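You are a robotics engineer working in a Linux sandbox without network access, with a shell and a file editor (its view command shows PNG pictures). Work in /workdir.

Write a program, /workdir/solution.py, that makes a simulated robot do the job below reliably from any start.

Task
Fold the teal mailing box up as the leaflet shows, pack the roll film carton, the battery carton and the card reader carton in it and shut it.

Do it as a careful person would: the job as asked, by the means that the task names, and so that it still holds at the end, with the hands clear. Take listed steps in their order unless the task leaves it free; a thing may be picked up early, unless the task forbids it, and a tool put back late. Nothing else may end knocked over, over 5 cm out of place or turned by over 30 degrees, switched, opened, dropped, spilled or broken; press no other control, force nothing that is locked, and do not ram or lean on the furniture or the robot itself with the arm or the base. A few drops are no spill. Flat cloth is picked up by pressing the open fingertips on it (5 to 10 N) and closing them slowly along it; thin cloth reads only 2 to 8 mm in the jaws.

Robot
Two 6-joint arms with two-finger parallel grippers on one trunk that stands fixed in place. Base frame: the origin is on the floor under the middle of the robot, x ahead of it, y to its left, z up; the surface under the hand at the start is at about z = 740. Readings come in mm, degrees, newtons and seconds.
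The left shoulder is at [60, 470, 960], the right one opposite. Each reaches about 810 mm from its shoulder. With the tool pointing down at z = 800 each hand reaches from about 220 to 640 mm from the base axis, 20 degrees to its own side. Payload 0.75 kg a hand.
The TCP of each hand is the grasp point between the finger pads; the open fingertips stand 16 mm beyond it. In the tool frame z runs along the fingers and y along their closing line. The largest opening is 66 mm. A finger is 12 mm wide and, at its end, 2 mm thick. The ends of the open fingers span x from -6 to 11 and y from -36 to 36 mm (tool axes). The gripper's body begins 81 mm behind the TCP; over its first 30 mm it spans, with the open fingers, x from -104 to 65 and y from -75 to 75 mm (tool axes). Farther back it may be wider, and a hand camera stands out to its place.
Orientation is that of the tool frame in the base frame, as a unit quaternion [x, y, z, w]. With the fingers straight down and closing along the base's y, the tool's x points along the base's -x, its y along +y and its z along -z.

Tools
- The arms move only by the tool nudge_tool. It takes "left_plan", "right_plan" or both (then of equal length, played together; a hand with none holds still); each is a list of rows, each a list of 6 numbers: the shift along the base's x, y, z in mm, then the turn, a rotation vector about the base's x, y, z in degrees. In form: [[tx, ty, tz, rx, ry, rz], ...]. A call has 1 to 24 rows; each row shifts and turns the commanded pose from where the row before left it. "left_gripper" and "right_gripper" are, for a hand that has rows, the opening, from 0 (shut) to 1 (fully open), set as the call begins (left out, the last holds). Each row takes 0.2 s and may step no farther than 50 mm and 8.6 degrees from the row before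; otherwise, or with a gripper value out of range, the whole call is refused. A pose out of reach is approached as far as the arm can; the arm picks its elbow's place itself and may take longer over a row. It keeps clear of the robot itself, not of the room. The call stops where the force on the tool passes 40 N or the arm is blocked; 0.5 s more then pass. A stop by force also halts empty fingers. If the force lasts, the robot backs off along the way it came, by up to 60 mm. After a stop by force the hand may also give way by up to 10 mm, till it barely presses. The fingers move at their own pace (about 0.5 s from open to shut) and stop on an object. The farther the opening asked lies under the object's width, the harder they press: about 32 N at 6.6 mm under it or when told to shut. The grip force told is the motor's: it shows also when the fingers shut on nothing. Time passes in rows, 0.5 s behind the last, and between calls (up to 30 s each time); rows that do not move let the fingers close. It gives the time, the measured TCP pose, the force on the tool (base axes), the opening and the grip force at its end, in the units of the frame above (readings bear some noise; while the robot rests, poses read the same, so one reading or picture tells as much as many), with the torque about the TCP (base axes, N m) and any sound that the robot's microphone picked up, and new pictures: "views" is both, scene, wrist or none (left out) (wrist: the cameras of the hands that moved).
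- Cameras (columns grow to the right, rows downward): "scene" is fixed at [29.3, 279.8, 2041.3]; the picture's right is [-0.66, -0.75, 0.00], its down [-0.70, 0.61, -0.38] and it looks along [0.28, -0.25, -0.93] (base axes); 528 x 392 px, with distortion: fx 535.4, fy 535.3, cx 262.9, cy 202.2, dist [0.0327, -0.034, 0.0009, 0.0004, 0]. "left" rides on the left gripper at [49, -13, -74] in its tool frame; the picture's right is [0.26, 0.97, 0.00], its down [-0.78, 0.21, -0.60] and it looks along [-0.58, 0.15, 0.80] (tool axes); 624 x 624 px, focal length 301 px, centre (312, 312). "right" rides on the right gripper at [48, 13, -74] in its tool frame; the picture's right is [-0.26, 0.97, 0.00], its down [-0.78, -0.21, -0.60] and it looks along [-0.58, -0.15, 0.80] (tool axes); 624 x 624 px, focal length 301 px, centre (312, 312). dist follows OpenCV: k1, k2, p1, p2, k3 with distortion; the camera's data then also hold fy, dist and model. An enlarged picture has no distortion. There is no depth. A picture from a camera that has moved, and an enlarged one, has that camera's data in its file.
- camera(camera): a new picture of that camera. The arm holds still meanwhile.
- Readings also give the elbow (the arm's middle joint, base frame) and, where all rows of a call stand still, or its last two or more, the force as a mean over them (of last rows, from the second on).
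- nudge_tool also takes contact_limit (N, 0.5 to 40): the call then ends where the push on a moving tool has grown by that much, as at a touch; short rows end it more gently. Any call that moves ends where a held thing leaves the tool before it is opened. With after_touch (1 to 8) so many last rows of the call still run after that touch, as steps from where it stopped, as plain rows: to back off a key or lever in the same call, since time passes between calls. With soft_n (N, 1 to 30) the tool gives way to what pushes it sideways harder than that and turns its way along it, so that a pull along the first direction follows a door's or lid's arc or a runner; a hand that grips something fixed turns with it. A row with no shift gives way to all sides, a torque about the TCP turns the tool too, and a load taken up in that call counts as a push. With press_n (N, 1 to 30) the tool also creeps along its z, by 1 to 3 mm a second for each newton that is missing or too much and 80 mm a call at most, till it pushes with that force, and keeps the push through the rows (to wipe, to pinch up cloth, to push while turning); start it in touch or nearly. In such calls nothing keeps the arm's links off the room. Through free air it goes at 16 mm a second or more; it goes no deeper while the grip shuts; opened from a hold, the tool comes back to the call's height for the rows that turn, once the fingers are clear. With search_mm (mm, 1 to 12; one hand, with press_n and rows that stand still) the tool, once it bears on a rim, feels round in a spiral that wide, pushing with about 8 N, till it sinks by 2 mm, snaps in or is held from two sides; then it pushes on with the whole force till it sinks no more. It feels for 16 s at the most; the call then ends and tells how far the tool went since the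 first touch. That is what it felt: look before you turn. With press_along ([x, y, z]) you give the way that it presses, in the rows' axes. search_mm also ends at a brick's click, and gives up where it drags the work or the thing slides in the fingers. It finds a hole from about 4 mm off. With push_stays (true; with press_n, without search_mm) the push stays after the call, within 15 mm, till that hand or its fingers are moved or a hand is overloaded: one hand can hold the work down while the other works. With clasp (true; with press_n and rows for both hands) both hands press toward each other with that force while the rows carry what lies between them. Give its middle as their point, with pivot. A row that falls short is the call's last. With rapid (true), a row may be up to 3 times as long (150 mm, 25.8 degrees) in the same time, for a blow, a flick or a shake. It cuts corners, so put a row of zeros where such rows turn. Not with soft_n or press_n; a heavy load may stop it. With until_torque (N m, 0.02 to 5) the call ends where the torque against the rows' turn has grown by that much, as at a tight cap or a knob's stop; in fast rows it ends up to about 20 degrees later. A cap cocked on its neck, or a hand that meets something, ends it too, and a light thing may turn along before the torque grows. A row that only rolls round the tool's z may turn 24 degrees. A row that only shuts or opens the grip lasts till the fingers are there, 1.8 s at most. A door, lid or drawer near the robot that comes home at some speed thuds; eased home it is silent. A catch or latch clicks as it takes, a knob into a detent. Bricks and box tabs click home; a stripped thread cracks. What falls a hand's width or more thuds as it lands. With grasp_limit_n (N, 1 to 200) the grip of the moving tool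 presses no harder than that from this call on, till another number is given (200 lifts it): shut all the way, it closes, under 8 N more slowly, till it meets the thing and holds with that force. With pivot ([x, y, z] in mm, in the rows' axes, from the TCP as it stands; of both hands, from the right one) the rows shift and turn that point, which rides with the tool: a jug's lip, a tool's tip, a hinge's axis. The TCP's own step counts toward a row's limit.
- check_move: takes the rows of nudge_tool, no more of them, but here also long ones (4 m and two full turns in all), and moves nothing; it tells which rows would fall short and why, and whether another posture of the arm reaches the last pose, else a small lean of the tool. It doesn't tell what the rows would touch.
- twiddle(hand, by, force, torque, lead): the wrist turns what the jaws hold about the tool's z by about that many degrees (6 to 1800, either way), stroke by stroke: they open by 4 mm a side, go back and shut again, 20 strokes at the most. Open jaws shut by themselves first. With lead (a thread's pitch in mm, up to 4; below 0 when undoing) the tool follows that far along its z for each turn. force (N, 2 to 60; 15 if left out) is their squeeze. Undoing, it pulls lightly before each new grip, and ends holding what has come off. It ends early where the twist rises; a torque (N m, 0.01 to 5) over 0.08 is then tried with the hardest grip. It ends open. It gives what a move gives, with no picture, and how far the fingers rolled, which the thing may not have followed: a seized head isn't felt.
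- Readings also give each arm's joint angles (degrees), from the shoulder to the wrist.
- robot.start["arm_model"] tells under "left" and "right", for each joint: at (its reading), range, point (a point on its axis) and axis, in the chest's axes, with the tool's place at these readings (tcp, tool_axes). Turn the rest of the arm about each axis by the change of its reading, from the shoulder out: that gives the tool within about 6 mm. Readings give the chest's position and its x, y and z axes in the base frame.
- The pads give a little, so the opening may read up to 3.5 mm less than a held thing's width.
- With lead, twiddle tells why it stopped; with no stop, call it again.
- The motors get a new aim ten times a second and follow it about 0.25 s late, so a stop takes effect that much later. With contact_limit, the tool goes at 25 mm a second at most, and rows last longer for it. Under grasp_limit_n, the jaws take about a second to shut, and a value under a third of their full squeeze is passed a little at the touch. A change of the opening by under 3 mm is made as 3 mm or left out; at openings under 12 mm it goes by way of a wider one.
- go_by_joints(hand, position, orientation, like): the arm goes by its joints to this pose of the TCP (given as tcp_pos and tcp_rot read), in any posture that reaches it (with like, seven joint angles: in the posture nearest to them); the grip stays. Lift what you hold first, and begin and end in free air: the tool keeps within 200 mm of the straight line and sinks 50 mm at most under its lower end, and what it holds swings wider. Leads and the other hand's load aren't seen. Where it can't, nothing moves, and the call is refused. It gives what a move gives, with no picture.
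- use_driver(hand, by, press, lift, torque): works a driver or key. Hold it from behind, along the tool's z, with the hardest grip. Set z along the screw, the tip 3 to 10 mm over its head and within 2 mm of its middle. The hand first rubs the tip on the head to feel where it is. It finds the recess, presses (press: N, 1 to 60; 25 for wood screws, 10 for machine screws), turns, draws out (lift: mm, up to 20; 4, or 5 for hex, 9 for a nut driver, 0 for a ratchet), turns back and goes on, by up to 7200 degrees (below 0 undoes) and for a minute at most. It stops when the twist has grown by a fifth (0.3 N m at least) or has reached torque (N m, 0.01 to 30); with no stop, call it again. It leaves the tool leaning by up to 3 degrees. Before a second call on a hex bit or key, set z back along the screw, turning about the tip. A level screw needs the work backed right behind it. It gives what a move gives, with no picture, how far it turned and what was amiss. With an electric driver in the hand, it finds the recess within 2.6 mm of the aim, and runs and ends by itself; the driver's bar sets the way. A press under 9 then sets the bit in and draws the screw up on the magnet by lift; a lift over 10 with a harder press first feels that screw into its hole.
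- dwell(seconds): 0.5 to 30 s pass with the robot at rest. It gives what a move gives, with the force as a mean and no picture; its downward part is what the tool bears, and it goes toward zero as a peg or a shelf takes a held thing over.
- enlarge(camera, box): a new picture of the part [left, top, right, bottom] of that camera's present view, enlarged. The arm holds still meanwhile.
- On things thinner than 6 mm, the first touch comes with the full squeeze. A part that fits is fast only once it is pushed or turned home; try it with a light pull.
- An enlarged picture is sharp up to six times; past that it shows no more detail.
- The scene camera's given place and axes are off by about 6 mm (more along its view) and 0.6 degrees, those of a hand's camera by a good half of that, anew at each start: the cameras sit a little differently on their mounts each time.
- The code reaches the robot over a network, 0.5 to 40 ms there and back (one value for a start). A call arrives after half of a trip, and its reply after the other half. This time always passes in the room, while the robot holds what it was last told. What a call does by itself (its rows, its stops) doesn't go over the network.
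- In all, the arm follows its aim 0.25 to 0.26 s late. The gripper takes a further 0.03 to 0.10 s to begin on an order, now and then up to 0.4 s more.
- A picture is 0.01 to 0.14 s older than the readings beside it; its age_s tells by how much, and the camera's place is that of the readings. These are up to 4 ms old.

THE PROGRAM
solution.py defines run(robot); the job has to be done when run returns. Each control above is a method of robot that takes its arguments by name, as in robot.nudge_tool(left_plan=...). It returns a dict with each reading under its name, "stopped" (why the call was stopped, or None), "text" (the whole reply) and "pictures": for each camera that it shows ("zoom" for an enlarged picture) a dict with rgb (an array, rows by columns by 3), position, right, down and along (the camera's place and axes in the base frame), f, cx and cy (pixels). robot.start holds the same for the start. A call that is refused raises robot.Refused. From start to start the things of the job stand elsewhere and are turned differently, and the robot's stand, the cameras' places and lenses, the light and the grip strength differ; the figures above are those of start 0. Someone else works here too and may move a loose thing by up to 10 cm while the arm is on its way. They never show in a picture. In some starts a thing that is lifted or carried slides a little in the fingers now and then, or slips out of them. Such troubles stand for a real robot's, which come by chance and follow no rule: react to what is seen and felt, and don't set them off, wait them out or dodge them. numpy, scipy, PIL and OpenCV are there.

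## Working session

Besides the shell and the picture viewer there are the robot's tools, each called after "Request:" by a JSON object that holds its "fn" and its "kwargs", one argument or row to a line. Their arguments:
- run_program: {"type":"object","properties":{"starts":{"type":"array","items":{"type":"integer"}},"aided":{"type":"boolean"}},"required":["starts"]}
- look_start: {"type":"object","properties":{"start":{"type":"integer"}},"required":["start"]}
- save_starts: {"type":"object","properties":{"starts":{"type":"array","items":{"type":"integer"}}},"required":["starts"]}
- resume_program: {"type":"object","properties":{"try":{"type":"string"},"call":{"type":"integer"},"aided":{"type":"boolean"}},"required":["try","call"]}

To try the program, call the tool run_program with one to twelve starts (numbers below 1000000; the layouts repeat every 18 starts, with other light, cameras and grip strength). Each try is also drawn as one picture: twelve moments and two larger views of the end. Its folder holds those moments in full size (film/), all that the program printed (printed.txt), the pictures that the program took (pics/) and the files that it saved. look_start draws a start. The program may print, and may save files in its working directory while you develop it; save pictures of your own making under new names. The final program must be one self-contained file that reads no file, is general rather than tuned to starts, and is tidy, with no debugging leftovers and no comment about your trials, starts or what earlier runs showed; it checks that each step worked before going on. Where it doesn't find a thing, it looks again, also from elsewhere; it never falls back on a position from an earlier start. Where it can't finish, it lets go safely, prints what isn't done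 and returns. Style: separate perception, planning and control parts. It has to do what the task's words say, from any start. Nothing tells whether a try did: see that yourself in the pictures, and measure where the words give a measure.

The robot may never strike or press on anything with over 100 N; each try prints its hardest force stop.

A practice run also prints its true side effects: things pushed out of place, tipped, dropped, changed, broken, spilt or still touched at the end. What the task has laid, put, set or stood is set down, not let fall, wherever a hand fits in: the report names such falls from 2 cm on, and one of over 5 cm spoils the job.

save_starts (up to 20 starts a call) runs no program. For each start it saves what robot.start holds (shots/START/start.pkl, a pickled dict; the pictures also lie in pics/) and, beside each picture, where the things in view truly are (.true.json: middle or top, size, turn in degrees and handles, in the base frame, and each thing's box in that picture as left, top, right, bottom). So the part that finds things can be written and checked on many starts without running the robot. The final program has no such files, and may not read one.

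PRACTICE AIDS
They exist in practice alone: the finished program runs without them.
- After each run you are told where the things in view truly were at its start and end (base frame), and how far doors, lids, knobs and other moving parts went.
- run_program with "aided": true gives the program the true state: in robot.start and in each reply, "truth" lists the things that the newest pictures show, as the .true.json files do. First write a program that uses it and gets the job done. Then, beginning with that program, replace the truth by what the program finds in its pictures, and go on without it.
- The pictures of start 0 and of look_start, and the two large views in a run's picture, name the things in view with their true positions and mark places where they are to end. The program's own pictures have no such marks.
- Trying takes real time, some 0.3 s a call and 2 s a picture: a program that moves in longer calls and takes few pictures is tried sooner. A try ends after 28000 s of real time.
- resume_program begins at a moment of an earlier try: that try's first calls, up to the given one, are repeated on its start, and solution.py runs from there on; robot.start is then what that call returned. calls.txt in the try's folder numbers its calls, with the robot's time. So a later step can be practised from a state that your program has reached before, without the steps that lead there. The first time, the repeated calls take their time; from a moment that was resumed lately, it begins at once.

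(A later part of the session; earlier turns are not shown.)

```bash
cd /workdir; wc -l dev/*.py; ls runs | tail -20
```

```text
    85 dev/a_geo.py
    70 dev/b_kin.py
    99 dev/c_model.py
   212 dev/d_see.py
   122 dev/e_find.py
   111 dev/f_carton.py
   223 dev/g_rig.py
   745 dev/h_plan.py
   134 dev/i_hands.py
   135 dev/j_eyes.py
   417 dev/k_job.py
     9 dev/off.py
    18 dev/viz.py
    84 dev/z_dev.py
  2464 total
054_start6
054_start8
054_start9
055_start13
055_start14
055_start15
055_start2
055_start4
055_start6
055_start8
055_start9
056_start6
057_start18
057_start19
057_start21
057_start22
057_start28
057_start30
057_start34
057_start35
```

```bash
cd /workdir; cat dev/k_job.py
```

```text
WORDS = dict(sideL="left side wall", sideR="right side wall", earFL="left front ear", earFR="right front ear",
             earBL="left back ear", earBR="right back ear", wingL="left wing", wingR="right wing", flap="lid flap")


class Job:
    """The steps of the job, and their order. A step is tried once for each of the detours, with the box that far
    (x, y, yaw) from its usual place."""

    DETOURS = ((0, 0, 0), (0, 0, 0), (6, -10, -4), (-5, 8, 4), (0, 0, 0), (0, -15, 0))

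    def __init__(self, robot):
        self.rig, self.world = Rig(robot), World()
        self.hands = Hands(self.rig, self.world)
        self.eyes = Eyes(self.rig, self.hands, self.world)
        self.arms = self.rig.arms
        self.tries, self.passed, self.lifted, self.shunned = Counter(), set(), set(), []

    def steps(self):
        """Each step: its name, by how much (degrees or mm) it isn't done, where the box has to lie for it
        (x, y, yaw), what does it, and the creases or the carton that this works on."""
        a = self.world.angles

        def fold(name, least, station, action, verb="folding"):
            return f"{verb} the {WORDS[name]}", least - a[name], station, action, (name,)

        def from_flat(name, least, station):
            flat = name not in self.lifted and a[name] < min(least - 10, 55)
            yield f"lifting the {WORDS[name]}", np.inf if flat else 0, station, self.lift_edge, (name,)
            yield fold(name, least, station, self.fold_up)

        if not is_locked(a):
            far, near, front = (395, 155, 7), (315, 172, 0), (320, 110, -10)
            yield from from_flat("sideR", 50, (308, 155, 7))
            yield from from_flat("sideL", 50, far)
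            for side, station in (("L", far), ("R", near)):
                yield fold("earF" + side, 64, station, self.fold_ear)
                yield fold("earB" + side, 60, station, self.fold_ear)
                yield fold("side" + side, 65, station, self.stand_side, "standing")
            end = on_inner_wall(*(a[name] for name in FRONT), WIDTHS["inner"])[0]
            yield "lifting the inner wall", 14 - end[2], near, self.lift_edge, FRONT[::-1]
            yield "creasing the inner wall", 40 - a["top"] - a["inner"], front, self.crease_inner, FRONT
            yield "raising the front wall", 18 - a["front"], front, self.raise_front, FRONT
            yield "locking the inner wall", np.inf, front, self.roll_front, FRONT
        station = 330, 43, 0
        if a["back"] < 12:
            yield from from_flat("wingR", 87, (335, 50, 10))
            yield from from_flat("wingL", 87, (345, 60, -20))
            yield from from_flat("flap", 45, station)
            yield fold("earBR", 87, station, self.fold_ear, "squaring")
            yield fold("earBL", 87, station, self.fold_ear, "squaring")
        yield "raising the back wall", 18 - a["back"], station, self.raise_lid, ("back", "lid")
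        for name in CARTONS:
            yield f"packing the {name} carton", 0 if name in self.world.packed else np.inf, station, self.pack, (name,)
        yield "shutting the lid", 0 if is_shut(a) else np.inf, station, self.shut, COVER
        yield "pressing the front wall home", 1, station, self.press_home, ()

    def open_steps(self):
        """The steps that aren't done. One that has been tried may fall a little short, and one that has been left
        behind is taken up again only if it has come far undone."""
        return [step for step in self.steps() if step[1] > (15 if step[0] in self.passed else 3 * min(self.tries[step[0]], 3))]

    def work(self):
        self.eyes.survey()
        while steps := self.open_steps():
            what, _, station, action, things = steps[0]
            self.passed.update(takewhile(lambda name: name != what, (step[0] for step in self.steps())))
            self.passed.discard(what)
            if self.tries[what] >= len(self.DETOURS):
                return
            self.bring(flat_pose(*np.add(station, self.DETOURS[self.tries[what]]), self.world.box[2, 3]), self.tries[what] > 0)
            self.tries[what] += 1
            self.attempt(what, action, *things)

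    def attempt(self, what, action, *things):
        """Does one thing, frees the hands if it goes wrong, and looks what has come of it."""
        went_through = True
        try:
            action(*things)
        except (Trouble, self.rig.robot.Refused) as trouble:
            print(f"While {what}: {trouble}")
            went_through = False
            self.hands.let_go(*HANDS)
        self.eyes.look(*(thing for thing in things if isinstance(thing, str) and thing in CREASES))
        return went_through

    def bring(self, station, exactly):
        """Slides the box to where a step needs it, in shorter goes if that fails."""
        world, share = self.world, 1.0
        for _ in range(10):
            shift = inverse(world.box) @ station
            if max(np.linalg.norm(shift[:2, 3]) / 12, abs(yaw_of(shift)) / 6) < (0.6 if exactly else 1) or share < 0.2:
                return
            goal = blend(world.box, next_stage(world.box, station), share)
            slid = self.attempt("sliding the box", self.tow if is_locked(world.angles) else self.drag, goal)
            share = 1.0 if slid else share / 2

    def hold(self, hand, stroke, first=True):
        self.hands.reach(hand, stroke)
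        if first:
            self.eyes.confirm()
        self.hands.perform(hand, stroke)
        self.hands.press_harder(hand)

    def drag(self, goal):
        """Slides the card over the table under the fingertips of both hands, if both can get at it."""
        world, hands, stages = self.world, self.hands, stages_between(self.world.box, goal)
        room = world.room()
        worth, *strokes = best_pair(*(rated(arm, drags(arm, stages, room), np.eye(4), room) for arm in self.arms.values()))
        if worth == -np.inf:
            return self.tow(goal)
        strokes = dict(zip(HANDS, strokes))
        for hand, stroke in strokes.items():
            hands.reach(hand, stroke.seen_from(inverse(world.box)))
        self.eyes.confirm()
        for run in ("press", "slide"):
            self.rig.play({hand: self.arms[hand].line(stroke.marks(np.eye(4), run)) for hand, stroke in strokes.items()},
                          rest=1)
        world.box = goal
        hands.settle(*HANDS, within=3.0)
        hands.rise(*HANDS)

    def tow(self, goal):
        """Slides the box over the table by one of its walls."""
        world, hands, stages = self.world, self.hands, stages_between(self.world.box, goal)
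        hand, stroke = hands.team(
            lambda arm: (stroke.seen_from(inverse(world.box)) for stroke in tows(arm, stages, world.angles)))
        hands.reach(hand, stroke)
        self.eyes.confirm()
        hands.perform(hand, stroke, "grip", grasp_limit_n=14)
        hands.perform(hand, stroke, "slide", rest=1)
        hands.perform(hand, stroke, "ease", grasp_limit_n=200)
        world.box = goal

    def held_down(self, strokes, spots):
        """Lets one hand press the card on the table at one of the spots and brings the other to the start of one
        of its strokes. Gives that hand and stroke."""
        hand, stroke, holding = self.hands.team(strokes, self.hands.holding(spots))
        self.hold(other(hand), holding)
        self.hands.reach(hand, stroke)
        return hand, stroke

    def fold_over(self, hand, stroke, **resting):
        """Presses a crease, lets it spring back and lifts both hands off."""
        self.world.creased.update(resting)
        self.hands.perform(hand, stroke, "fold", rest=1)
        self.hands.perform(hand, stroke, "ease")
        self.world.expect(**resting)
        self.hands.rise(*HANDS)

    def lift_edge(self, name, *others):
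        hands = self.hands
        hand, stroke = hands.team(lambda arm: levers(name))
        hands.reach(hand, stroke)
        self.eyes.confirm()
        self.world.creased.update((name, *others))
        hands.perform(hand, stroke, "press")
        hands.perform(hand, stroke, "pinch", grasp_limit_n=9)
        hands.perform(hand, stroke, "lift", grasp_limit_n=16)
        slipped = self.arms[hand].opening < 2
        hands.perform(hand, stroke, "back", grasp_limit_n=200)
        if slipped:
            raise Trouble("the edge has slipped out of the fingers")
        self.lifted.add(name)
        self.world.expect(**{name: 18.0})
        hands.rise(hand)

    def fold_up(self, name):
        if name[:4] == "side":
            deepest, rests, spots = 150, 68, [(0, -45), (30 if name == "sideL" else -30, 45), (0, 45)]
        else:
            deepest, rests, spots = *((108, 52) if name == "flap" else (172, 92)), [(0, 40), (0, 20), (0, 0)]
        hand, stroke = self.held_down(lambda arm: folds(self.world.angles, name, deepest), spots)
        self.lifted.discard(name)
        self.fold_over(hand, stroke, **{name: rests})

    def fold_ear(self, name):
        world, end = self.world, -1 if name[3] == "F" else 1
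        spots = [(0, -end * 45), (0, -end * 100), (0, end * 100), (0, end * 150)]
        if is_locked(world.angles):
            spots = list(product((0, -35, 35), (0, -20)))
        hand, stroke = self.held_down(lambda arm: ear_pushes(arm, world.box, world.angles, name), spots)
        self.fold_over(hand, stroke, **{name: 92.0 if is_locked(world.angles) else 72.0})

    def stand_side(self, name):
        world = self.world
        hand, stroke = self.held_down(lambda arm: side_pushes(arm, world.box, world.angles, name),
                                      [(0, 100), (0, -100), (0, 160), (0, -150)])
        self.fold_over(hand, stroke, **{name: 68.0})

    def crease_inner(self, *_):
        hand, stroke = self.held_down(lambda arm: inner_creasings(self.world.angles), [(0, 20), (0, 35), (0, 100)])
        self.hands.perform(hand, stroke, "press")
        self.fold_over(hand, stroke, front=3.0, top=10.0, inner=42.0)

    def raise_front(self, *_):
        hand, stroke = self.held_down(lambda arm: front_lifts(self.world.angles), [(0, -10), (0, 5), (0, 20), (0, 35)])
        self.hands.perform(hand, stroke)
        self.world.expect(front=27.0)
        self.hands.rise(*HANDS, by=30)

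    def roll_front(self, *_):
        """One hand stands the front wall up and tips the inner wall over. The other presses the side walls upright,
        so that their ears get under it. Then the wall is rolled down and pinched."""
        world, hands, spots = self.world, self.hands, [(0, 30), (-15, 40), (0, 50)]
        hand, stroke, holding, *presses = hands.team(
            lambda arm: rolls(world.angles, 46), hands.holding(spots),
            *(lambda arm, name=name: ear_presses(world.angles, name) for name in ("earBL", "earBR")))
        helper = other(hand)
        self.hold(helper, holding)
        hands.reach(hand, stroke)
        hands.perform(hand, stroke, "tip", rest=1)
        if (self.arms[hand].tool - self.arms[hand].aimed_tool)[2, 3] < -2:
            raise Trouble("the finger has slid over the inner wall")
        world.expect(front=85.0, top=8.0, inner=75.0, earFL=105.0, earFR=105.0)
        try:
            self.trap_ears(hand, stroke, presses)
            holdings = holds(self.arms[helper], world.box, spots + [(0, 100)])
            self.hold(helper, hands.beside(helper, holdings, stroke, "roll", "pinch"), first=False)
            self.roll_down(hand, stroke)
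            hands.rise(helper, by=30)
            self.seat_tabs(hand)
        except Trouble:
            self.unroll(hand, stroke)
            raise
        hands.rise(helper, by=30)
        hands.perform(hand, stroke, "ease")
        world.expect(**LOCKED)
        hands.rise(*HANDS)

    def trap_ears(self, hand, stroke, presses):
        """The other hand stands each side wall upright by its back ear, which takes its front ear under the inner
        wall."""
        hands, helper = self.hands, other(hand)
        hands.rise(helper, by=30)
        for press, side, run in zip(presses, "LR", ("square", "level")):
            hands.reach(helper, press)
            hands.perform(helper, press, "grip", "press")
            hands.perform(hand, stroke, run, rest=1)
            hands.freeze(hand, -5 * EZ)
            hands.perform(helper, press, "ease")
            self.world.expect(**{"side" + side: 80.0, "earF" + side: 90.0})
            hands.rise(helper, by=30)

    def roll_down(self, hand, stroke):
        for mark in stroke.marks(self.world.box, "roll"):
            self.hands.move(hand, mark, openings={hand: mark.opening}, rest=1)
        if (self.arms[hand].tool - self.arms[hand].aimed_tool)[2, 3] > 29:
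            raise Trouble("an ear is in the inner wall's way")
        self.hands.perform(hand, stroke, "pinch")
        self.world.expect(front=90.0, top=50.0, inner=115.0, sideL=88.0, sideR=88.0)

    def unroll(self, hand, stroke):
        """Lets the inner wall spring open again. The other hand stays if it holds the card down."""
        hands, helper = self.hands, other(hand)
        if hands.height(helper) > 12:
            hands.let_go(helper)
        else:
            hands.lean_on(helper, -19 * EZ)
            hands.press_harder(helper)
        hands.perform(hand, stroke, *["undo"] * (hands.height(hand) < 45), "back", grasp_limit_n=200)
        self.world.expect(front=53.0, top=6.0, inner=54.0, sideL=71.0, sideR=71.0, earFL=76.0, earFR=76.0)

    def seat_tabs(self, hand):
        """With the double wall lightly pinched by one hand, both press it down till its tabs are in their slots."""
        hands, helper = self.hands, other(hand)
        press = hands.beside(helper, strip_presses())
        hands.lean_on(hand, -4 * EZ, rest=4, openings={hand: 0}, grasp_limit_n=14)
        self.hold(helper, press, first=False)
        hands.press_harder(helper, reading=34)
        for force, squeeze in ((8, 10), (16, 10), (25, 10), (15, 7)):
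            hands.lean_on(hand, -force * EZ, rest=3, openings={hand: 0}, grasp_limit_n=squeeze)
        hands.lean_on(hand, NO_PUSH, openings={hand: 20}, grasp_limit_n=200)

    def raise_lid(self, *creases):
        hand, stroke = self.held_down(lambda arm: lid_lifts(self.world.angles), [(0, 20), (0, 0)])
        self.world.creased.update(creases)
        self.hands.perform(hand, stroke)
        self.world.expect(back=26.0)
        self.hands.rise(*HANDS, by=30)

    def plan_carry(self, carton):
        """The hand, its grip and the carton's place in the box, all in the base frame."""
        world, room = self.world, self.world.room()
        places = packing_places(carton, world.packed.values())
        for place, hand in product(islice(places, 6), HANDS[::-1]):
            worth, *carry = best_carry(self.arms[hand], carton, world.box @ place, room)
            if worth > -np.inf:
                return hand, *carry
        raise Trouble("no hand can take the carton to the box")

    def hover_over(self, name):
        """Finds a carton and brings a hand close over it. Gives the carton and how it is to be carried."""
        fallen, table = self.tries[f"packing the {name} carton"] > 1, self.world.box[2, 3]
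        carton = self.eyes.find(name, fallen, self.shunned)
        for _ in range(4):
            hand, grip, goal = self.plan_carry(carton)
            self.hands.travel(hand, pose(HOVER * EZ) @ carton.place @ grip, carton.size[1] + 24)
            for height in (HOVER, 42):
                self.hands.move(hand, Mark(pose(height * EZ) @ carton.place @ grip, speed=60), rest=1)
                seen = self.eyes.find_below(hand, carton, [table + BOARD] + [table + CARD] * fallen)
                if seen is None:
                    self.shunned = self.shunned[-1:] + [carton.place[:2, 3]]
                    raise Trouble("the carton isn't where it was seen")
                shift = inverse(carton.place) @ seen.place
                carton = seen.seen_from(turn_about(seen.place[:3, 3], EZ * 180 * round(yaw_of(shift) / 180)))
                if np.linalg.norm(shift[:2, 3]) > height / 7 or abs(wrap(yaw_of(shift), 180)) > 10:
                    break
            else:
                return carton, hand, grip, goal
        raise Trouble("the carton doesn't stay in one place")

    def pick(self, hand, carton, grip):
        """Feels for what the carton lies on, grips the carton and lifts it. Gives the tool's pose in its frame."""
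        hands, arm, table = self.hands, self.arms[hand], self.world.box[2, 3]

        def lowest():
            return apply(arm.tool, finger_points(round(arm.opening)))[:, 2].min()

        def lower(level, speed):
            tool = carton.place @ grip
            tool[2, 3] += level - apply(tool, finger_points(round(arm.opening)))[:, 2].min()
            hands.move(hand, Mark(tool, speed=speed), rest=1)

        hands.move(hand, Mark(pose(38 * EZ) @ carton.place @ grip))
        for level, speed, highest in ((table + BOARD + 4, 80, 16), (table - 2, 40, 12)):
            lower(level, speed)
            if lowest() > table + BOARD + highest:
                raise Trouble("a finger has landed on something")
        support = lowest()
        lower(support + 3, 60)
        self.rig.play({}, {hand: 0}, rest=4, grasp_limit_n=18)
        if abs(arm.opening - carton.size[1]) > 6:
            raise Trouble("the carton isn't in the fingers")
        held = inverse(pose((support - carton.place[2, 3]) * EZ) @ carton.place) @ arm.tool
        held[1, 3] = grip[1, 3]
        hands.move(hand, Mark(pose(25 * EZ) @ arm.aimed_tool, speed=80), carrying=True)
        return held

    def put(self, hand, carton, held, place):
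        """Carries the carton to a place, sets it down there and lets go."""
        hands, arm = self.hands, self.arms[hand]
        above = pose(HOVER * EZ) @ place @ held
        self.rig.play({hand: route(arm, above, round(arm.opening), self.world.room(), None, lowest=95)}, carrying=True)
        held = self.eyes.find_in_hand(hand, carton, held)
        if arm.opening < carton.size[1] - 8:
            raise Trouble("the carton has slipped out")
        hands.move(hand, Mark(pose(15 * EZ) @ place @ held, speed=100), Mark(pose(5 * EZ) @ place @ held, speed=40),
                   rest=1, carrying=True)
        hands.settle(hand, within=1.5, carrying=True)
        hands.move(hand, Mark(place @ held, arm.push - 2 * EZ, 30), rest=1, carrying=True)
        self.rig.play({}, {hand: carton.size[1] + 9}, rest=2, grasp_limit_n=200)
        hands.move(hand, Mark(pose(25 * EZ) @ place @ held, speed=80), Mark(above, speed=100))

    def pack(self, name):
        world = self.world
        carton, hand, grip, goal = self.hover_over(name)
        if not (self.tries[f"packing the {name} carton"] > 2 and is_packed(carton.seen_from(inverse(world.box)))):
            held = self.pick(hand, carton, grip)
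            try:
                self.put(hand, carton, held, goal)
            except Trouble:
                if self.arms[hand].opening > carton.size[1] - 8 and self.arms[hand].pinching:
                    self.put(hand, carton, held, carton.place)
                raise
            carton = self.eyes.find_below(hand, Carton(name, goal, carton.size, 1.0), [goal[2, 3]], 0.3)
        if carton is None or not is_packed(carton.seen_from(inverse(world.box))):
            raise Trouble("the carton doesn't lie where it was to go")
        world.packed[name] = carton.seen_from(inverse(world.box))
        self.shunned = []

    def shut(self, *creases):
        world, hands = self.world, self.hands
        world.creased.update(creases)
        if world.angles["back"] + world.angles["lid"] > 155:
            hand, stroke = hands.team(lambda arm: lid_presses(world.angles))
            hands.reach(hand, stroke)
            self.eyes.confirm()
            hands.perform(hand, stroke)
        else:
            hand, stroke, flap = hands.team(lambda arm: lid_pushes(world.angles), lambda arm: flap_pushes(world.angles))
            helper = other(hand)
            hands.reach(helper, flap)
            self.eyes.confirm()
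            hands.perform(helper, flap, "press")
            hands.reach(hand, stroke)
            hands.perform(hand, stroke, "lift", "fold")
            hands.perform(helper, flap, "take", rest=1)
            hands.perform(hand, stroke, "prop", "brace")
            for run in ("fold", "tuck", "shut", "ease"):
                hands.perform(helper, flap, run, rest=1)
            hands.perform(hand, stroke, "ease")
        world.expect(**SHUT)
        hands.rise(*HANDS, by=40)
        hands.withdraw()
        self.rig.call("dwell", seconds=5)

    def press_home(self):
        """Presses once more on the double front wall, which rises a little in its slots as time goes by."""
        hands = self.hands
        hand, stroke = hands.team(lambda arm: strip_presses((-20, 20), -66))
        self.hold(hand, stroke)
        hands.press_harder(hand, reading=34)
        hands.lean_on(hand, self.arms[hand].push @ self.world.box[:3, :3], rest=6)
        hands.rise(hand)


def run(robot):
    job = Job(robot)
    try:
        job.work()
    except (Trouble, robot.Refused) as trouble:
        print("Stopped:", trouble)
        with suppress(Trouble, robot.Refused):
            job.hands.let_go(*HANDS)
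            job.hands.withdraw()
    left = [step[0] for step in job.open_steps()]
    print("Not done: " + ", ".join(left) if left else "The box is folded, packed and shut.")
```

```bash
cd /workdir; cat dev/a_geo.py dev/b_kin.py dev/c_model.py dev/g_rig.py
```

```text
import re
from collections import Counter
from contextlib import suppress
from functools import lru_cache
from itertools import groupby, islice, product, takewhile

import cv2
import numpy as np
from scipy.optimize import least_squares
from scipy.spatial import cKDTree
from scipy.spatial.transform import Rotation

HANDS = ("left", "right")
EX, EY, EZ = np.eye(3)


def vec(*values):
    return np.array(values, float)


def unit(v):
    return np.asarray(v, float) / np.linalg.norm(v)


def turn(rotvec):
    """Rotation matrix of a rotation vector in degrees."""
    x, y, z = np.radians(rotvec)
    angle = np.sqrt(x * x + y * y + z * z)
    if angle < 1e-12:
        return np.eye(3)
    k = np.array([[0, -z, y], [z, 0, -x], [-y, x, 0]]) / angle
    return np.eye(3) + np.sin(angle) * k + (1 - np.cos(angle)) * k @ k


def rotvec(matrix):
    return np.degrees(Rotation.from_matrix(matrix[:3, :3]).as_rotvec())


def pose(position=(0, 0, 0), rotation=None):
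    m = np.eye(4)
    m[:3, 3] = position
    if rotation is not None:
        m[:3, :3] = rotation
    return m


def inverse(m):
    return pose(-m[:3, :3].T @ m[:3, 3], m[:3, :3].T)


def apply(m, points):
    return np.asarray(points, float) @ m[:3, :3].T + m[:3, 3]


def turn_about(point, rotation_vector):
    r = turn(rotation_vector)
    return pose(point - r @ point, r)


def flat_pose(x, y, yaw, z=0.0):
    return pose((x, y, z), turn((0, 0, yaw)))


def yaw_of(m):
    return np.degrees(np.arctan2(m[1, 0], m[0, 0]))


def wrap(angle, period=360.0):
    return (angle + period / 2) % period - period / 2


def blend(a, b, s):
    """The pose at the fraction s of the way from a to b."""
    return pose(a[:3, 3] + s * (b[:3, 3] - a[:3, 3]),
                turn(s * rotvec(b[:3, :3] @ a[:3, :3].T)) @ a[:3, :3])


def sind(a):
    return np.sin(np.radians(a))


def cosd(a):
    return np.cos(np.radians(a))


class Kinematics:
    """Six joints with a spherical wrist; angles in degrees."""

    UPPER = vec(59.5, 0, 300)
    FOREARM = 300.0
    HAND = 199.75
    LOW = vec(-175, -104, 2, -175, -105, -175)
    HIGH = vec(175, 70, 178, 175, 126, 175)

    def __init__(self, hand):
        self.sign = -1.0 if hand == "left" else 1.0
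        self.shoulder = vec(60, -470 * self.sign, 960)

    def chain(self, q):
        """Tool pose, and a point and the direction of each joint's axis."""
        local = (self.sign * EZ, EY, EY, self.sign * EZ, EY, self.sign * EZ)
        links = (0 * EZ, self.UPPER, self.FOREARM * EZ, 0 * EZ, 0 * EZ, self.HAND * EZ)
        p, r, points, axes = self.shoulder, np.eye(3), [], []
        for angle, axis, link in zip(q, local, links):
            points.append(p)
            axes.append(r @ axis)
            r = r @ turn(axis * angle)
            p = p + r @ link
        return pose(p, r), np.array(points), np.array(axes)

    def forward(self, q):
        return self.chain(q)[0]

    def jacobian(self, q):
        """Tool shift (mm) and turn (rad) per radian of each joint."""
        tool, points, axes = self.chain(q)
        return np.vstack([np.cross(axes, tool[:3, 3] - points).T, axes.T])

    def solve(self, tool, near):
        """Joint angles for a tool pose, nearest to `near`; None if out of reach."""
        w = tool[:3, 3] - self.HAND * tool[:3, 2] - self.shoulder
        upper, reach = np.linalg.norm(self.UPPER), np.linalg.norm(w)
        c = (reach ** 2 - upper ** 2 - self.FOREARM ** 2) / (2 * upper * self.FOREARM)
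        if abs(c) > 0.995:
            return None
        bend, heading = np.arccos(c), np.arctan2(w[1], w[0])
        lean = np.arctan2(np.hypot(w[0], w[1]), w[2]) - np.arctan2(
            self.FOREARM * np.sin(bend), upper + self.FOREARM * c)
        crook = np.arctan2(self.UPPER[0], self.UPPER[2])
        arm = np.degrees([self.sign * heading, lean - crook, bend + crook])
        m = (turn(EZ * np.degrees(heading)) @ turn(EY * (arm[1] + arm[2]))).T @ tool[:3, :3]
        found = []
        for flip in (1, -1):
            wrist = np.degrees([self.sign * np.arctan2(flip * m[1, 2], flip * m[0, 2]),
                                flip * np.arccos(np.clip(m[2, 2], -1, 1)),
                                self.sign * np.arctan2(flip * m[2, 1], -flip * m[2, 0])])
            found.append(np.r_[arm, near[3:] + wrap(wrist - near[3:])])
        return min(found, key=lambda q: np.abs(q - near).sum())

    def weight_torques(self, q):
        """The torques (N m) that the arm's own weight puts on its joints."""
        tool, points, axes = self.chain(q)
        masses = (((points[1] + points[2]) / 2, 0.8, 2), ((points[2] + points[3]) / 2, 0.55, 3),
                  (apply(tool, (-12, 0, -110)), 0.75, 6))
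        torques = np.zeros(6)
        for centre, mass, joints in masses:
            moments = np.cross(centre - points[:joints], (0, 0, -9.81e-3 * mass))
            torques[:joints] += (moments * axes[:joints]).sum(1)
        return torques

    def margin(self, q):
        """Degrees left to the nearest joint limit."""
        return -1.0 if q is None else min((q - self.LOW).min(), (self.HIGH - q).min())


TABLE_Z = 740.0
CARD = 3.0
PLATE_X, PLATE_Z = 178.0, 845.0  # the front edge of the plate that carries the arms


def mirrored(half):
    return half + [(-x, y) for x, y in reversed(half)]


def make_panels():
    """name: (parent, point on the crease, crease axis, outline), all in the flat blank's frame."""
    panels = {
        "base": (None, None, None, mirrored([(86.5, -71.5), (86.5, 71.5)])),
        "front": ("base", (0, -71.5), (-1, 0), mirrored([(88.3, -125.6), (88.3, -78), (86.5, -71.5)])),
        "top": ("front", (0, -124.6), (-1, 0), mirrored([(84.5, -131.2), (84.5, -124.6)])),
        "inner": ("top", (0, -131.2), (-1, 0), mirrored(
            [(30.3, -183.3), (32.3, -186.2), (63.5, -186.2), (65.5, -183.3), (81.3, -183.3), (84.3, -131.2)])),
        "back": ("base", (0, 71.5), (1, 0), mirrored([(86.6, 71.5), (86.6, 125.6)])),
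        "lid": ("back", (0, 124.9), (1, 0), mirrored([(82.8, 124.9), (82.8, 258.2)])),
        "flap": ("lid", (0, 257.8), (1, 0), mirrored([(77.3, 257.8), (65.5, 302.3)])),
    }
    ear = [(90, 68.3), (138.1, 68.3), (138.1, 108.5), (128.2, 128.4), (90, 128.4)]
    wing = [(82.2, 131.5), (91.4, 133.5), (100.3, 139.1), (109.3, 149.1), (118.2, 163), (127.2, 181),
            (127.2, 233.7), (82.2, 251.2)]
    side = [(86.5, -69.1), (139.8, -69.1), (139.8, 69.1), (86.5, 69.1)]
    for tag, s in (("L", -1), ("R", 1)):
        panels["side" + tag] = ("base", (s * 86.5, 0), (0, -s), [(s * x, y) for x, y in side][::s])
        panels["wing" + tag] = ("lid", (s * 82.2, 0), (0, -s), [(s * x, y) for x, y in wing][::s])
        for end, e in (("F", -1), ("B", 1)):
            panels["ear" + end + tag] = ("side" + tag, (0, e * 68.3), (e, 0),
                                         [(s * x, e * y) for x, y in ear][::s * e])
    return {name: (parent, parent and vec(*point, CARD / 2), parent and vec(*axis, 0), np.array(outline, float))
            for name, (parent, point, axis, outline) in panels.items()}


PANELS = make_panels()
CREASES = [name for name in PANELS if name != "base"]
SLOTS = [np.array([(s * 29.4, -67.8), (s * 29.4, -63.2), (s * 66.2, -63.2), (s * 66.2, -67.8)][::s])
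         for s in (-1, 1)]


def panel_poses(angles):
    """Where each panel's points of the flat blank have gone, in the box's frame."""
    poses = {}
    for name, (parent, point, axis, _) in PANELS.items():
        poses[name] = poses[parent] @ turn_about(point, axis * angles.get(name, 0.0)) if parent else np.eye(4)
    return poses


LOCKED = dict(front=90.0, top=86.0, inner=94.0, sideL=89.0, sideR=89.0, earFL=90.0, earFR=90.0)
SHUT = dict(back=89.0, lid=90.0, flap=90.0, wingL=90.0, wingR=90.0)


def is_locked(angles):
    """Whether the inner wall is rolled home over the front ears."""
    return angles.get("front", 0) > 80 and angles["top"] + angles["inner"] > 165


def is_shut(angles):
    return angles.get("back", 0) > 80 and angles["back"] + angles["lid"] > 174


def covered(angles):
    """The panels that lie between others."""
    return ("earFL", "earFR") * int(is_locked(angles)) + ("wingL", "wingR", "flap", "earBL", "earBR") * int(is_shut(angles))


def inside(outline, points):
    x, y = points[..., 0, None], points[..., 1, None]
    a, b = outline, np.roll(outline, -1, 0)
    crosses = (a[:, 1] > y) != (b[:, 1] > y)
    at = a[:, 0] + (y - a[:, 1]) * (b[:, 0] - a[:, 0]) / (b[:, 1] - a[:, 1] + 1e-9)
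    return (crosses & (x < at)).sum(-1) % 2 == 1


def make_edges(spacing=4.0):
    """Points on the edges of each panel, the outward normals there, and whether the edge is cut or a crease."""
    edges = {}
    for name, (_, _, _, outline) in PANELS.items():
        points, normals = [], []
        for loop in [outline] + (SLOTS if name == "base" else []):
            for a, b in zip(loop, np.roll(loop, -1, 0)):
                length = np.linalg.norm(b - a)
                count = int((length - 2) / spacing + 0.5)
                for s in (np.arange(count) + 0.5) / max(count, 1):
                    points.append(a + (b - a) * s)
                    normals.append(vec(b[1] - a[1], a[0] - b[0]) / length)
        points, normals = np.array(points), np.array(normals)
        cut = np.ones(len(points), bool)
        for other in PANELS:
            if other != name:
                cut &= ~inside(PANELS[other][3], points + 0.6 * normals)
        edges[name] = (points, normals, cut)
    return edges


EDGES = make_edges()


class Trouble(Exception):
    """A step could not be done."""


NO_PUSH = np.zeros(3)


class Mark:
    """A pose that the tool is to pass, the force (N) it is to push with there, the speed (mm/s) of the way
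    and, if the fingers are to move, their opening (mm) for the way."""

    def __init__(self, tool, push=NO_PUSH, speed=150.0, opening=None):
        self.tool, self.push, self.speed, self.opening = tool, np.asarray(push, float), speed, opening

    def seen_from(self, frame):
        return Mark(frame @ self.tool, frame[:3, :3] @ self.push, self.speed, self.opening)


class Arm:
    """One arm's state. Its paths list, for each row of 0.2 s, the true joint angles and the tool's push."""

    SAG = vec(0, 0.203, 0.088, 0.705, 0.6, 0)
    REST = vec(0, 0.147, 0.086, 0, 0, 0)
    FRICTION = vec(0.138, 0.57, 0.076, 0.106, 0.238, 0.168)
    LOAD_FRICTION = vec(0, 0.084, 0.102, 0, 0, 0)
    GIVE = vec(0.25, 0.21, 0.14, 0.8, 0.48, 2.0)

    def __init__(self, hand):
        self.hand = hand
        self.told = Kinematics(hand)
        self.model = ArmModel(hand)
        self.readings = self.sent = self.wanted = self.trail = None
        self.heading, self.strain, self.adrift = np.ones(6), np.zeros(6), True
        self.opening, self.asked_opening, self.force, self.push = 66.0, 66.0, 0.0, NO_PUSH

    def update(self, reply):
        q = np.delete(reply[self.hand + "_joint angles"], 2)
        told = pose(reply[self.hand + "_tcp_pos"], Rotation.from_quat(reply[self.hand + "_tcp_rot"]).as_matrix())
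        finer = self.told.solve(told, q)
        self.readings = (finer + q) / 2 if finer is not None and np.abs(finer - q).max() < 0.5 else q
        self.opening, self.force = reply[self.hand + "_opening"], np.linalg.norm(reply[self.hand + "_force"])

    def freeze(self, push):
        """Aims at where the arm is, midway in its joints' friction, which then holds it there."""
        self.wanted, self.heading = self.readings, np.zeros(6)
        self.push, self.strain = push, self.strain_of(self.joints, push)

    def reset(self):
        """After a stop the robot aims at about where it is."""
        self.freeze(NO_PUSH)
        self.sent, self.adrift = self.command(*self.stance), True

    @property
    def pinching(self):
        return self.opening > self.asked_opening + 1.2

    @property
    def stance(self):
        return self.aim, self.push

    @property
    def kin(self):
        return self.model.kin

    @property
    def joints(self):
        return self.readings + self.model.offset

    @property
    def aim(self):
        return self.wanted + self.model.offset

    @property
    def tool(self):
        return self.kin.forward(self.joints)

    @property
    def aimed_tool(self):
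        return self.kin.forward(self.aim)

    def strain_of(self, joints, push):
        return self.GIVE * (push @ self.kin.jacobian(joints)[:3]) / 1000

    def command(self, joints, push):
        """The joint command that brings the soft joints to these angles, against weight and friction,
        while the tool pushes with this force."""
        wanted = joints - self.model.offset
        strain = self.strain_of(joints, push)
        step = wanted + strain - self.wanted - self.strain
        self.heading = np.where(np.abs(step) > 0.004, np.sign(step), self.heading)
        self.wanted, self.strain, self.push = wanted, strain, push
        load = self.told.weight_torques(wanted)
        drag = self.FRICTION + self.LOAD_FRICTION * np.abs(load)
        return wanted + strain - self.SAG * load - self.REST + self.heading * drag

    def rewind(self, row, shortfall):
        """The last call ended with this row, so many mm short of its aim."""
        before, after = self.trail[row - 1:row + 1]
        length = np.linalg.norm((self.told.forward(after[0]) - self.told.forward(before[0]))[:3, 3])
        share, self.adrift = min(shortfall / max(length, 0.1), 1), True
        self.sent, self.wanted, self.strain, self.push = (b + share * (a - b) for a, b in zip(before, after))

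    def rows(self, path):
        rows, self.trail = [], [(self.sent, self.wanted, self.strain, self.push)]
        for joints, push in path:
            command = self.command(joints, push)
            a, b = self.told.forward(self.sent), self.told.forward(command)
            row = np.r_[b[:3, 3] - a[:3, 3], rotvec(b[:3, :3] @ a[:3, :3].T)]
            excess = max(np.linalg.norm(row[:3]) / 49.5, np.linalg.norm(row[3:]) / 8.5)
            if excess > 1:
                row /= excess
                command = self.told.solve(pose(a[:3, 3] + row[:3], turn(row[3:]) @ a[:3, :3]), command)
            rows.append(row.tolist())
            self.sent = command
            self.trail.append((self.sent, self.wanted, self.strain, self.push))
        return rows

    def line(self, marks, start=None):
        """A path along straight lines through these marks."""
        q, push = start or self.stance
        a, path = self.kin.forward(q), []
        for mark in marks:
            b = mark.tool
            steps = max(np.linalg.norm(b[:3, 3] - a[:3, 3]) / (0.2 * mark.speed), np.linalg.norm(mark.push - push) / 13,
                        np.linalg.norm(rotvec(b[:3, :3] @ a[:3, :3].T)) / min(6.0, 2.0 + 0.04 * mark.speed), 0.5)
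            steps = int(np.ceil(steps - 0.05))
            for s in np.arange(1, steps + 1) / steps:
                q = self.kin.solve(blend(a, b, s), q)
                if self.kin.margin(q) < 1:
                    raise Trouble(f"the {self.hand} hand can't reach {b[:3, 3].round()}")
                path.append((q, push + s * (mark.push - push)))
            a, push = b, mark.push
        return path

    def swing(self, goal, start=None):
        """A path that is straight in the joints."""
        start = self.aim if start is None else start
        poses = [self.kin.forward(start + s * (goal - start)) for s in np.linspace(0, 1, 13)]
        steps = max(max(np.linalg.norm(b[:3, 3] - a[:3, 3]) / 36, np.linalg.norm(rotvec(b @ inverse(a))) / 7)
                    for a, b in zip(poses, poses[1:])) * 12
        steps = int(max(steps, np.abs(goal - start).max() / 10)) + 1
        return [(start + (goal - start) * (i + 1) / steps, NO_PUSH) for i in range(steps)]


class Rig:
    """Talks to the robot."""

    def __init__(self, robot):
        self.robot = robot
        self.arms = {hand: Arm(hand) for hand in HANDS}
        self.note(robot.start)

    def note(self, reply):
        self.reply = reply
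        for arm in self.arms.values():
            if arm.hand + "_tcp_pos" in reply:
                arm.update(reply)
        return reply

    def call(self, name, **arguments):
        return self.note(getattr(self.robot, name)(**arguments))

    def jump(self, hand, joints):
        """Goes by the joints, which also makes the commanded pose known."""
        arm = self.arms[hand]
        arm.wanted = arm.readings
        command = arm.command(joints, NO_PUSH)
        goal = arm.told.forward(command)
        self.call("go_by_joints", hand=hand, position=goal[:3, 3].tolist(),
                  orientation=Rotation.from_matrix(goal[:3, :3]).as_quat().tolist(),
                  like=np.insert(command, 2, 0).tolist())
        arm.sent, arm.adrift = command, False

    def play(self, paths, openings=None, rest=0, carrying=False, **options):
        """Plays the hands' paths together, with the fingers set to these openings (mm) as they begin."""
        openings = openings or {}
        paths = {hand: list(paths.get(hand) or [self.arms[hand].stance]) for hand in {**paths, **openings}}
        length, first = max(map(len, paths.values())) + rest, 0
        while first < length:
            arguments = dict(options)
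            for hand, path in paths.items():
                path += [path[-1]] * (length - len(path))
                arguments[hand + "_plan"] = self.arms[hand].rows(path[first:first + 24])
                if hand in openings:
                    self.arms[hand].asked_opening = min(openings[hand], 66.0)
                    arguments[hand + "_gripper"] = self.arms[hand].asked_opening / 66.0
            reply = self.call("nudge_tool", **arguments)
            if reply["stopped"]:
                for hand, arm in self.arms.items():
                    paths.setdefault(hand, [arm.stance])
                    arm.reset()
                if carrying or "left the tool" not in reply["stopped"]:
                    raise Trouble("a move was cut short: " + reply["stopped"])
                first += int(re.search(r"row (\d+)", reply["stopped"] + " row 1").group(1))
            else:
                first += self.rows_played(paths, reply["text"])

    def rows_played(self, hands, text):
        """A call ends with a row that falls short of its aim, which does no harm if it is by little."""
        found = re.search(r"(left|right) hand out of reach.*?row (\d+).*?short by ([\d.]+) mm and ([\d.]+)", text)
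        if not found:
            return 24
        row, shift, angle = int(found[2]), float(found[3]), float(found[4])
        for hand in hands:
            self.arms[hand].rewind(row, shift * (hand == found[1]))
        if shift > 7 or angle > 3:
            raise Trouble(f"a pose was out of the {found[1]} hand's reach")
        return row

    def picture(self, camera):
        return Picture(self.call("camera", camera=camera)["pictures"][camera])

    def close_up(self, camera_pose, points):
        """The scene camera's enlarged picture of these points."""
        whole = self.robot.start["pictures"]["scene"]
        height, width = whole["rgb"].shape[:2]
        p = apply(inverse(camera_pose), points)
        pixels = p[:, :2] / p[:, 2:] * whole["f"] + (whole["cx"], whole["cy"])
        low = np.clip(pixels.min(0) - 6, 0, (width - 40, height - 40))
        high = np.clip(pixels.max(0) + 6, low + 40, (width, height))
        return Picture(self.call("enlarge", camera="scene", box=[int(v) for v in (*low, *high)])["pictures"]["zoom"])
```

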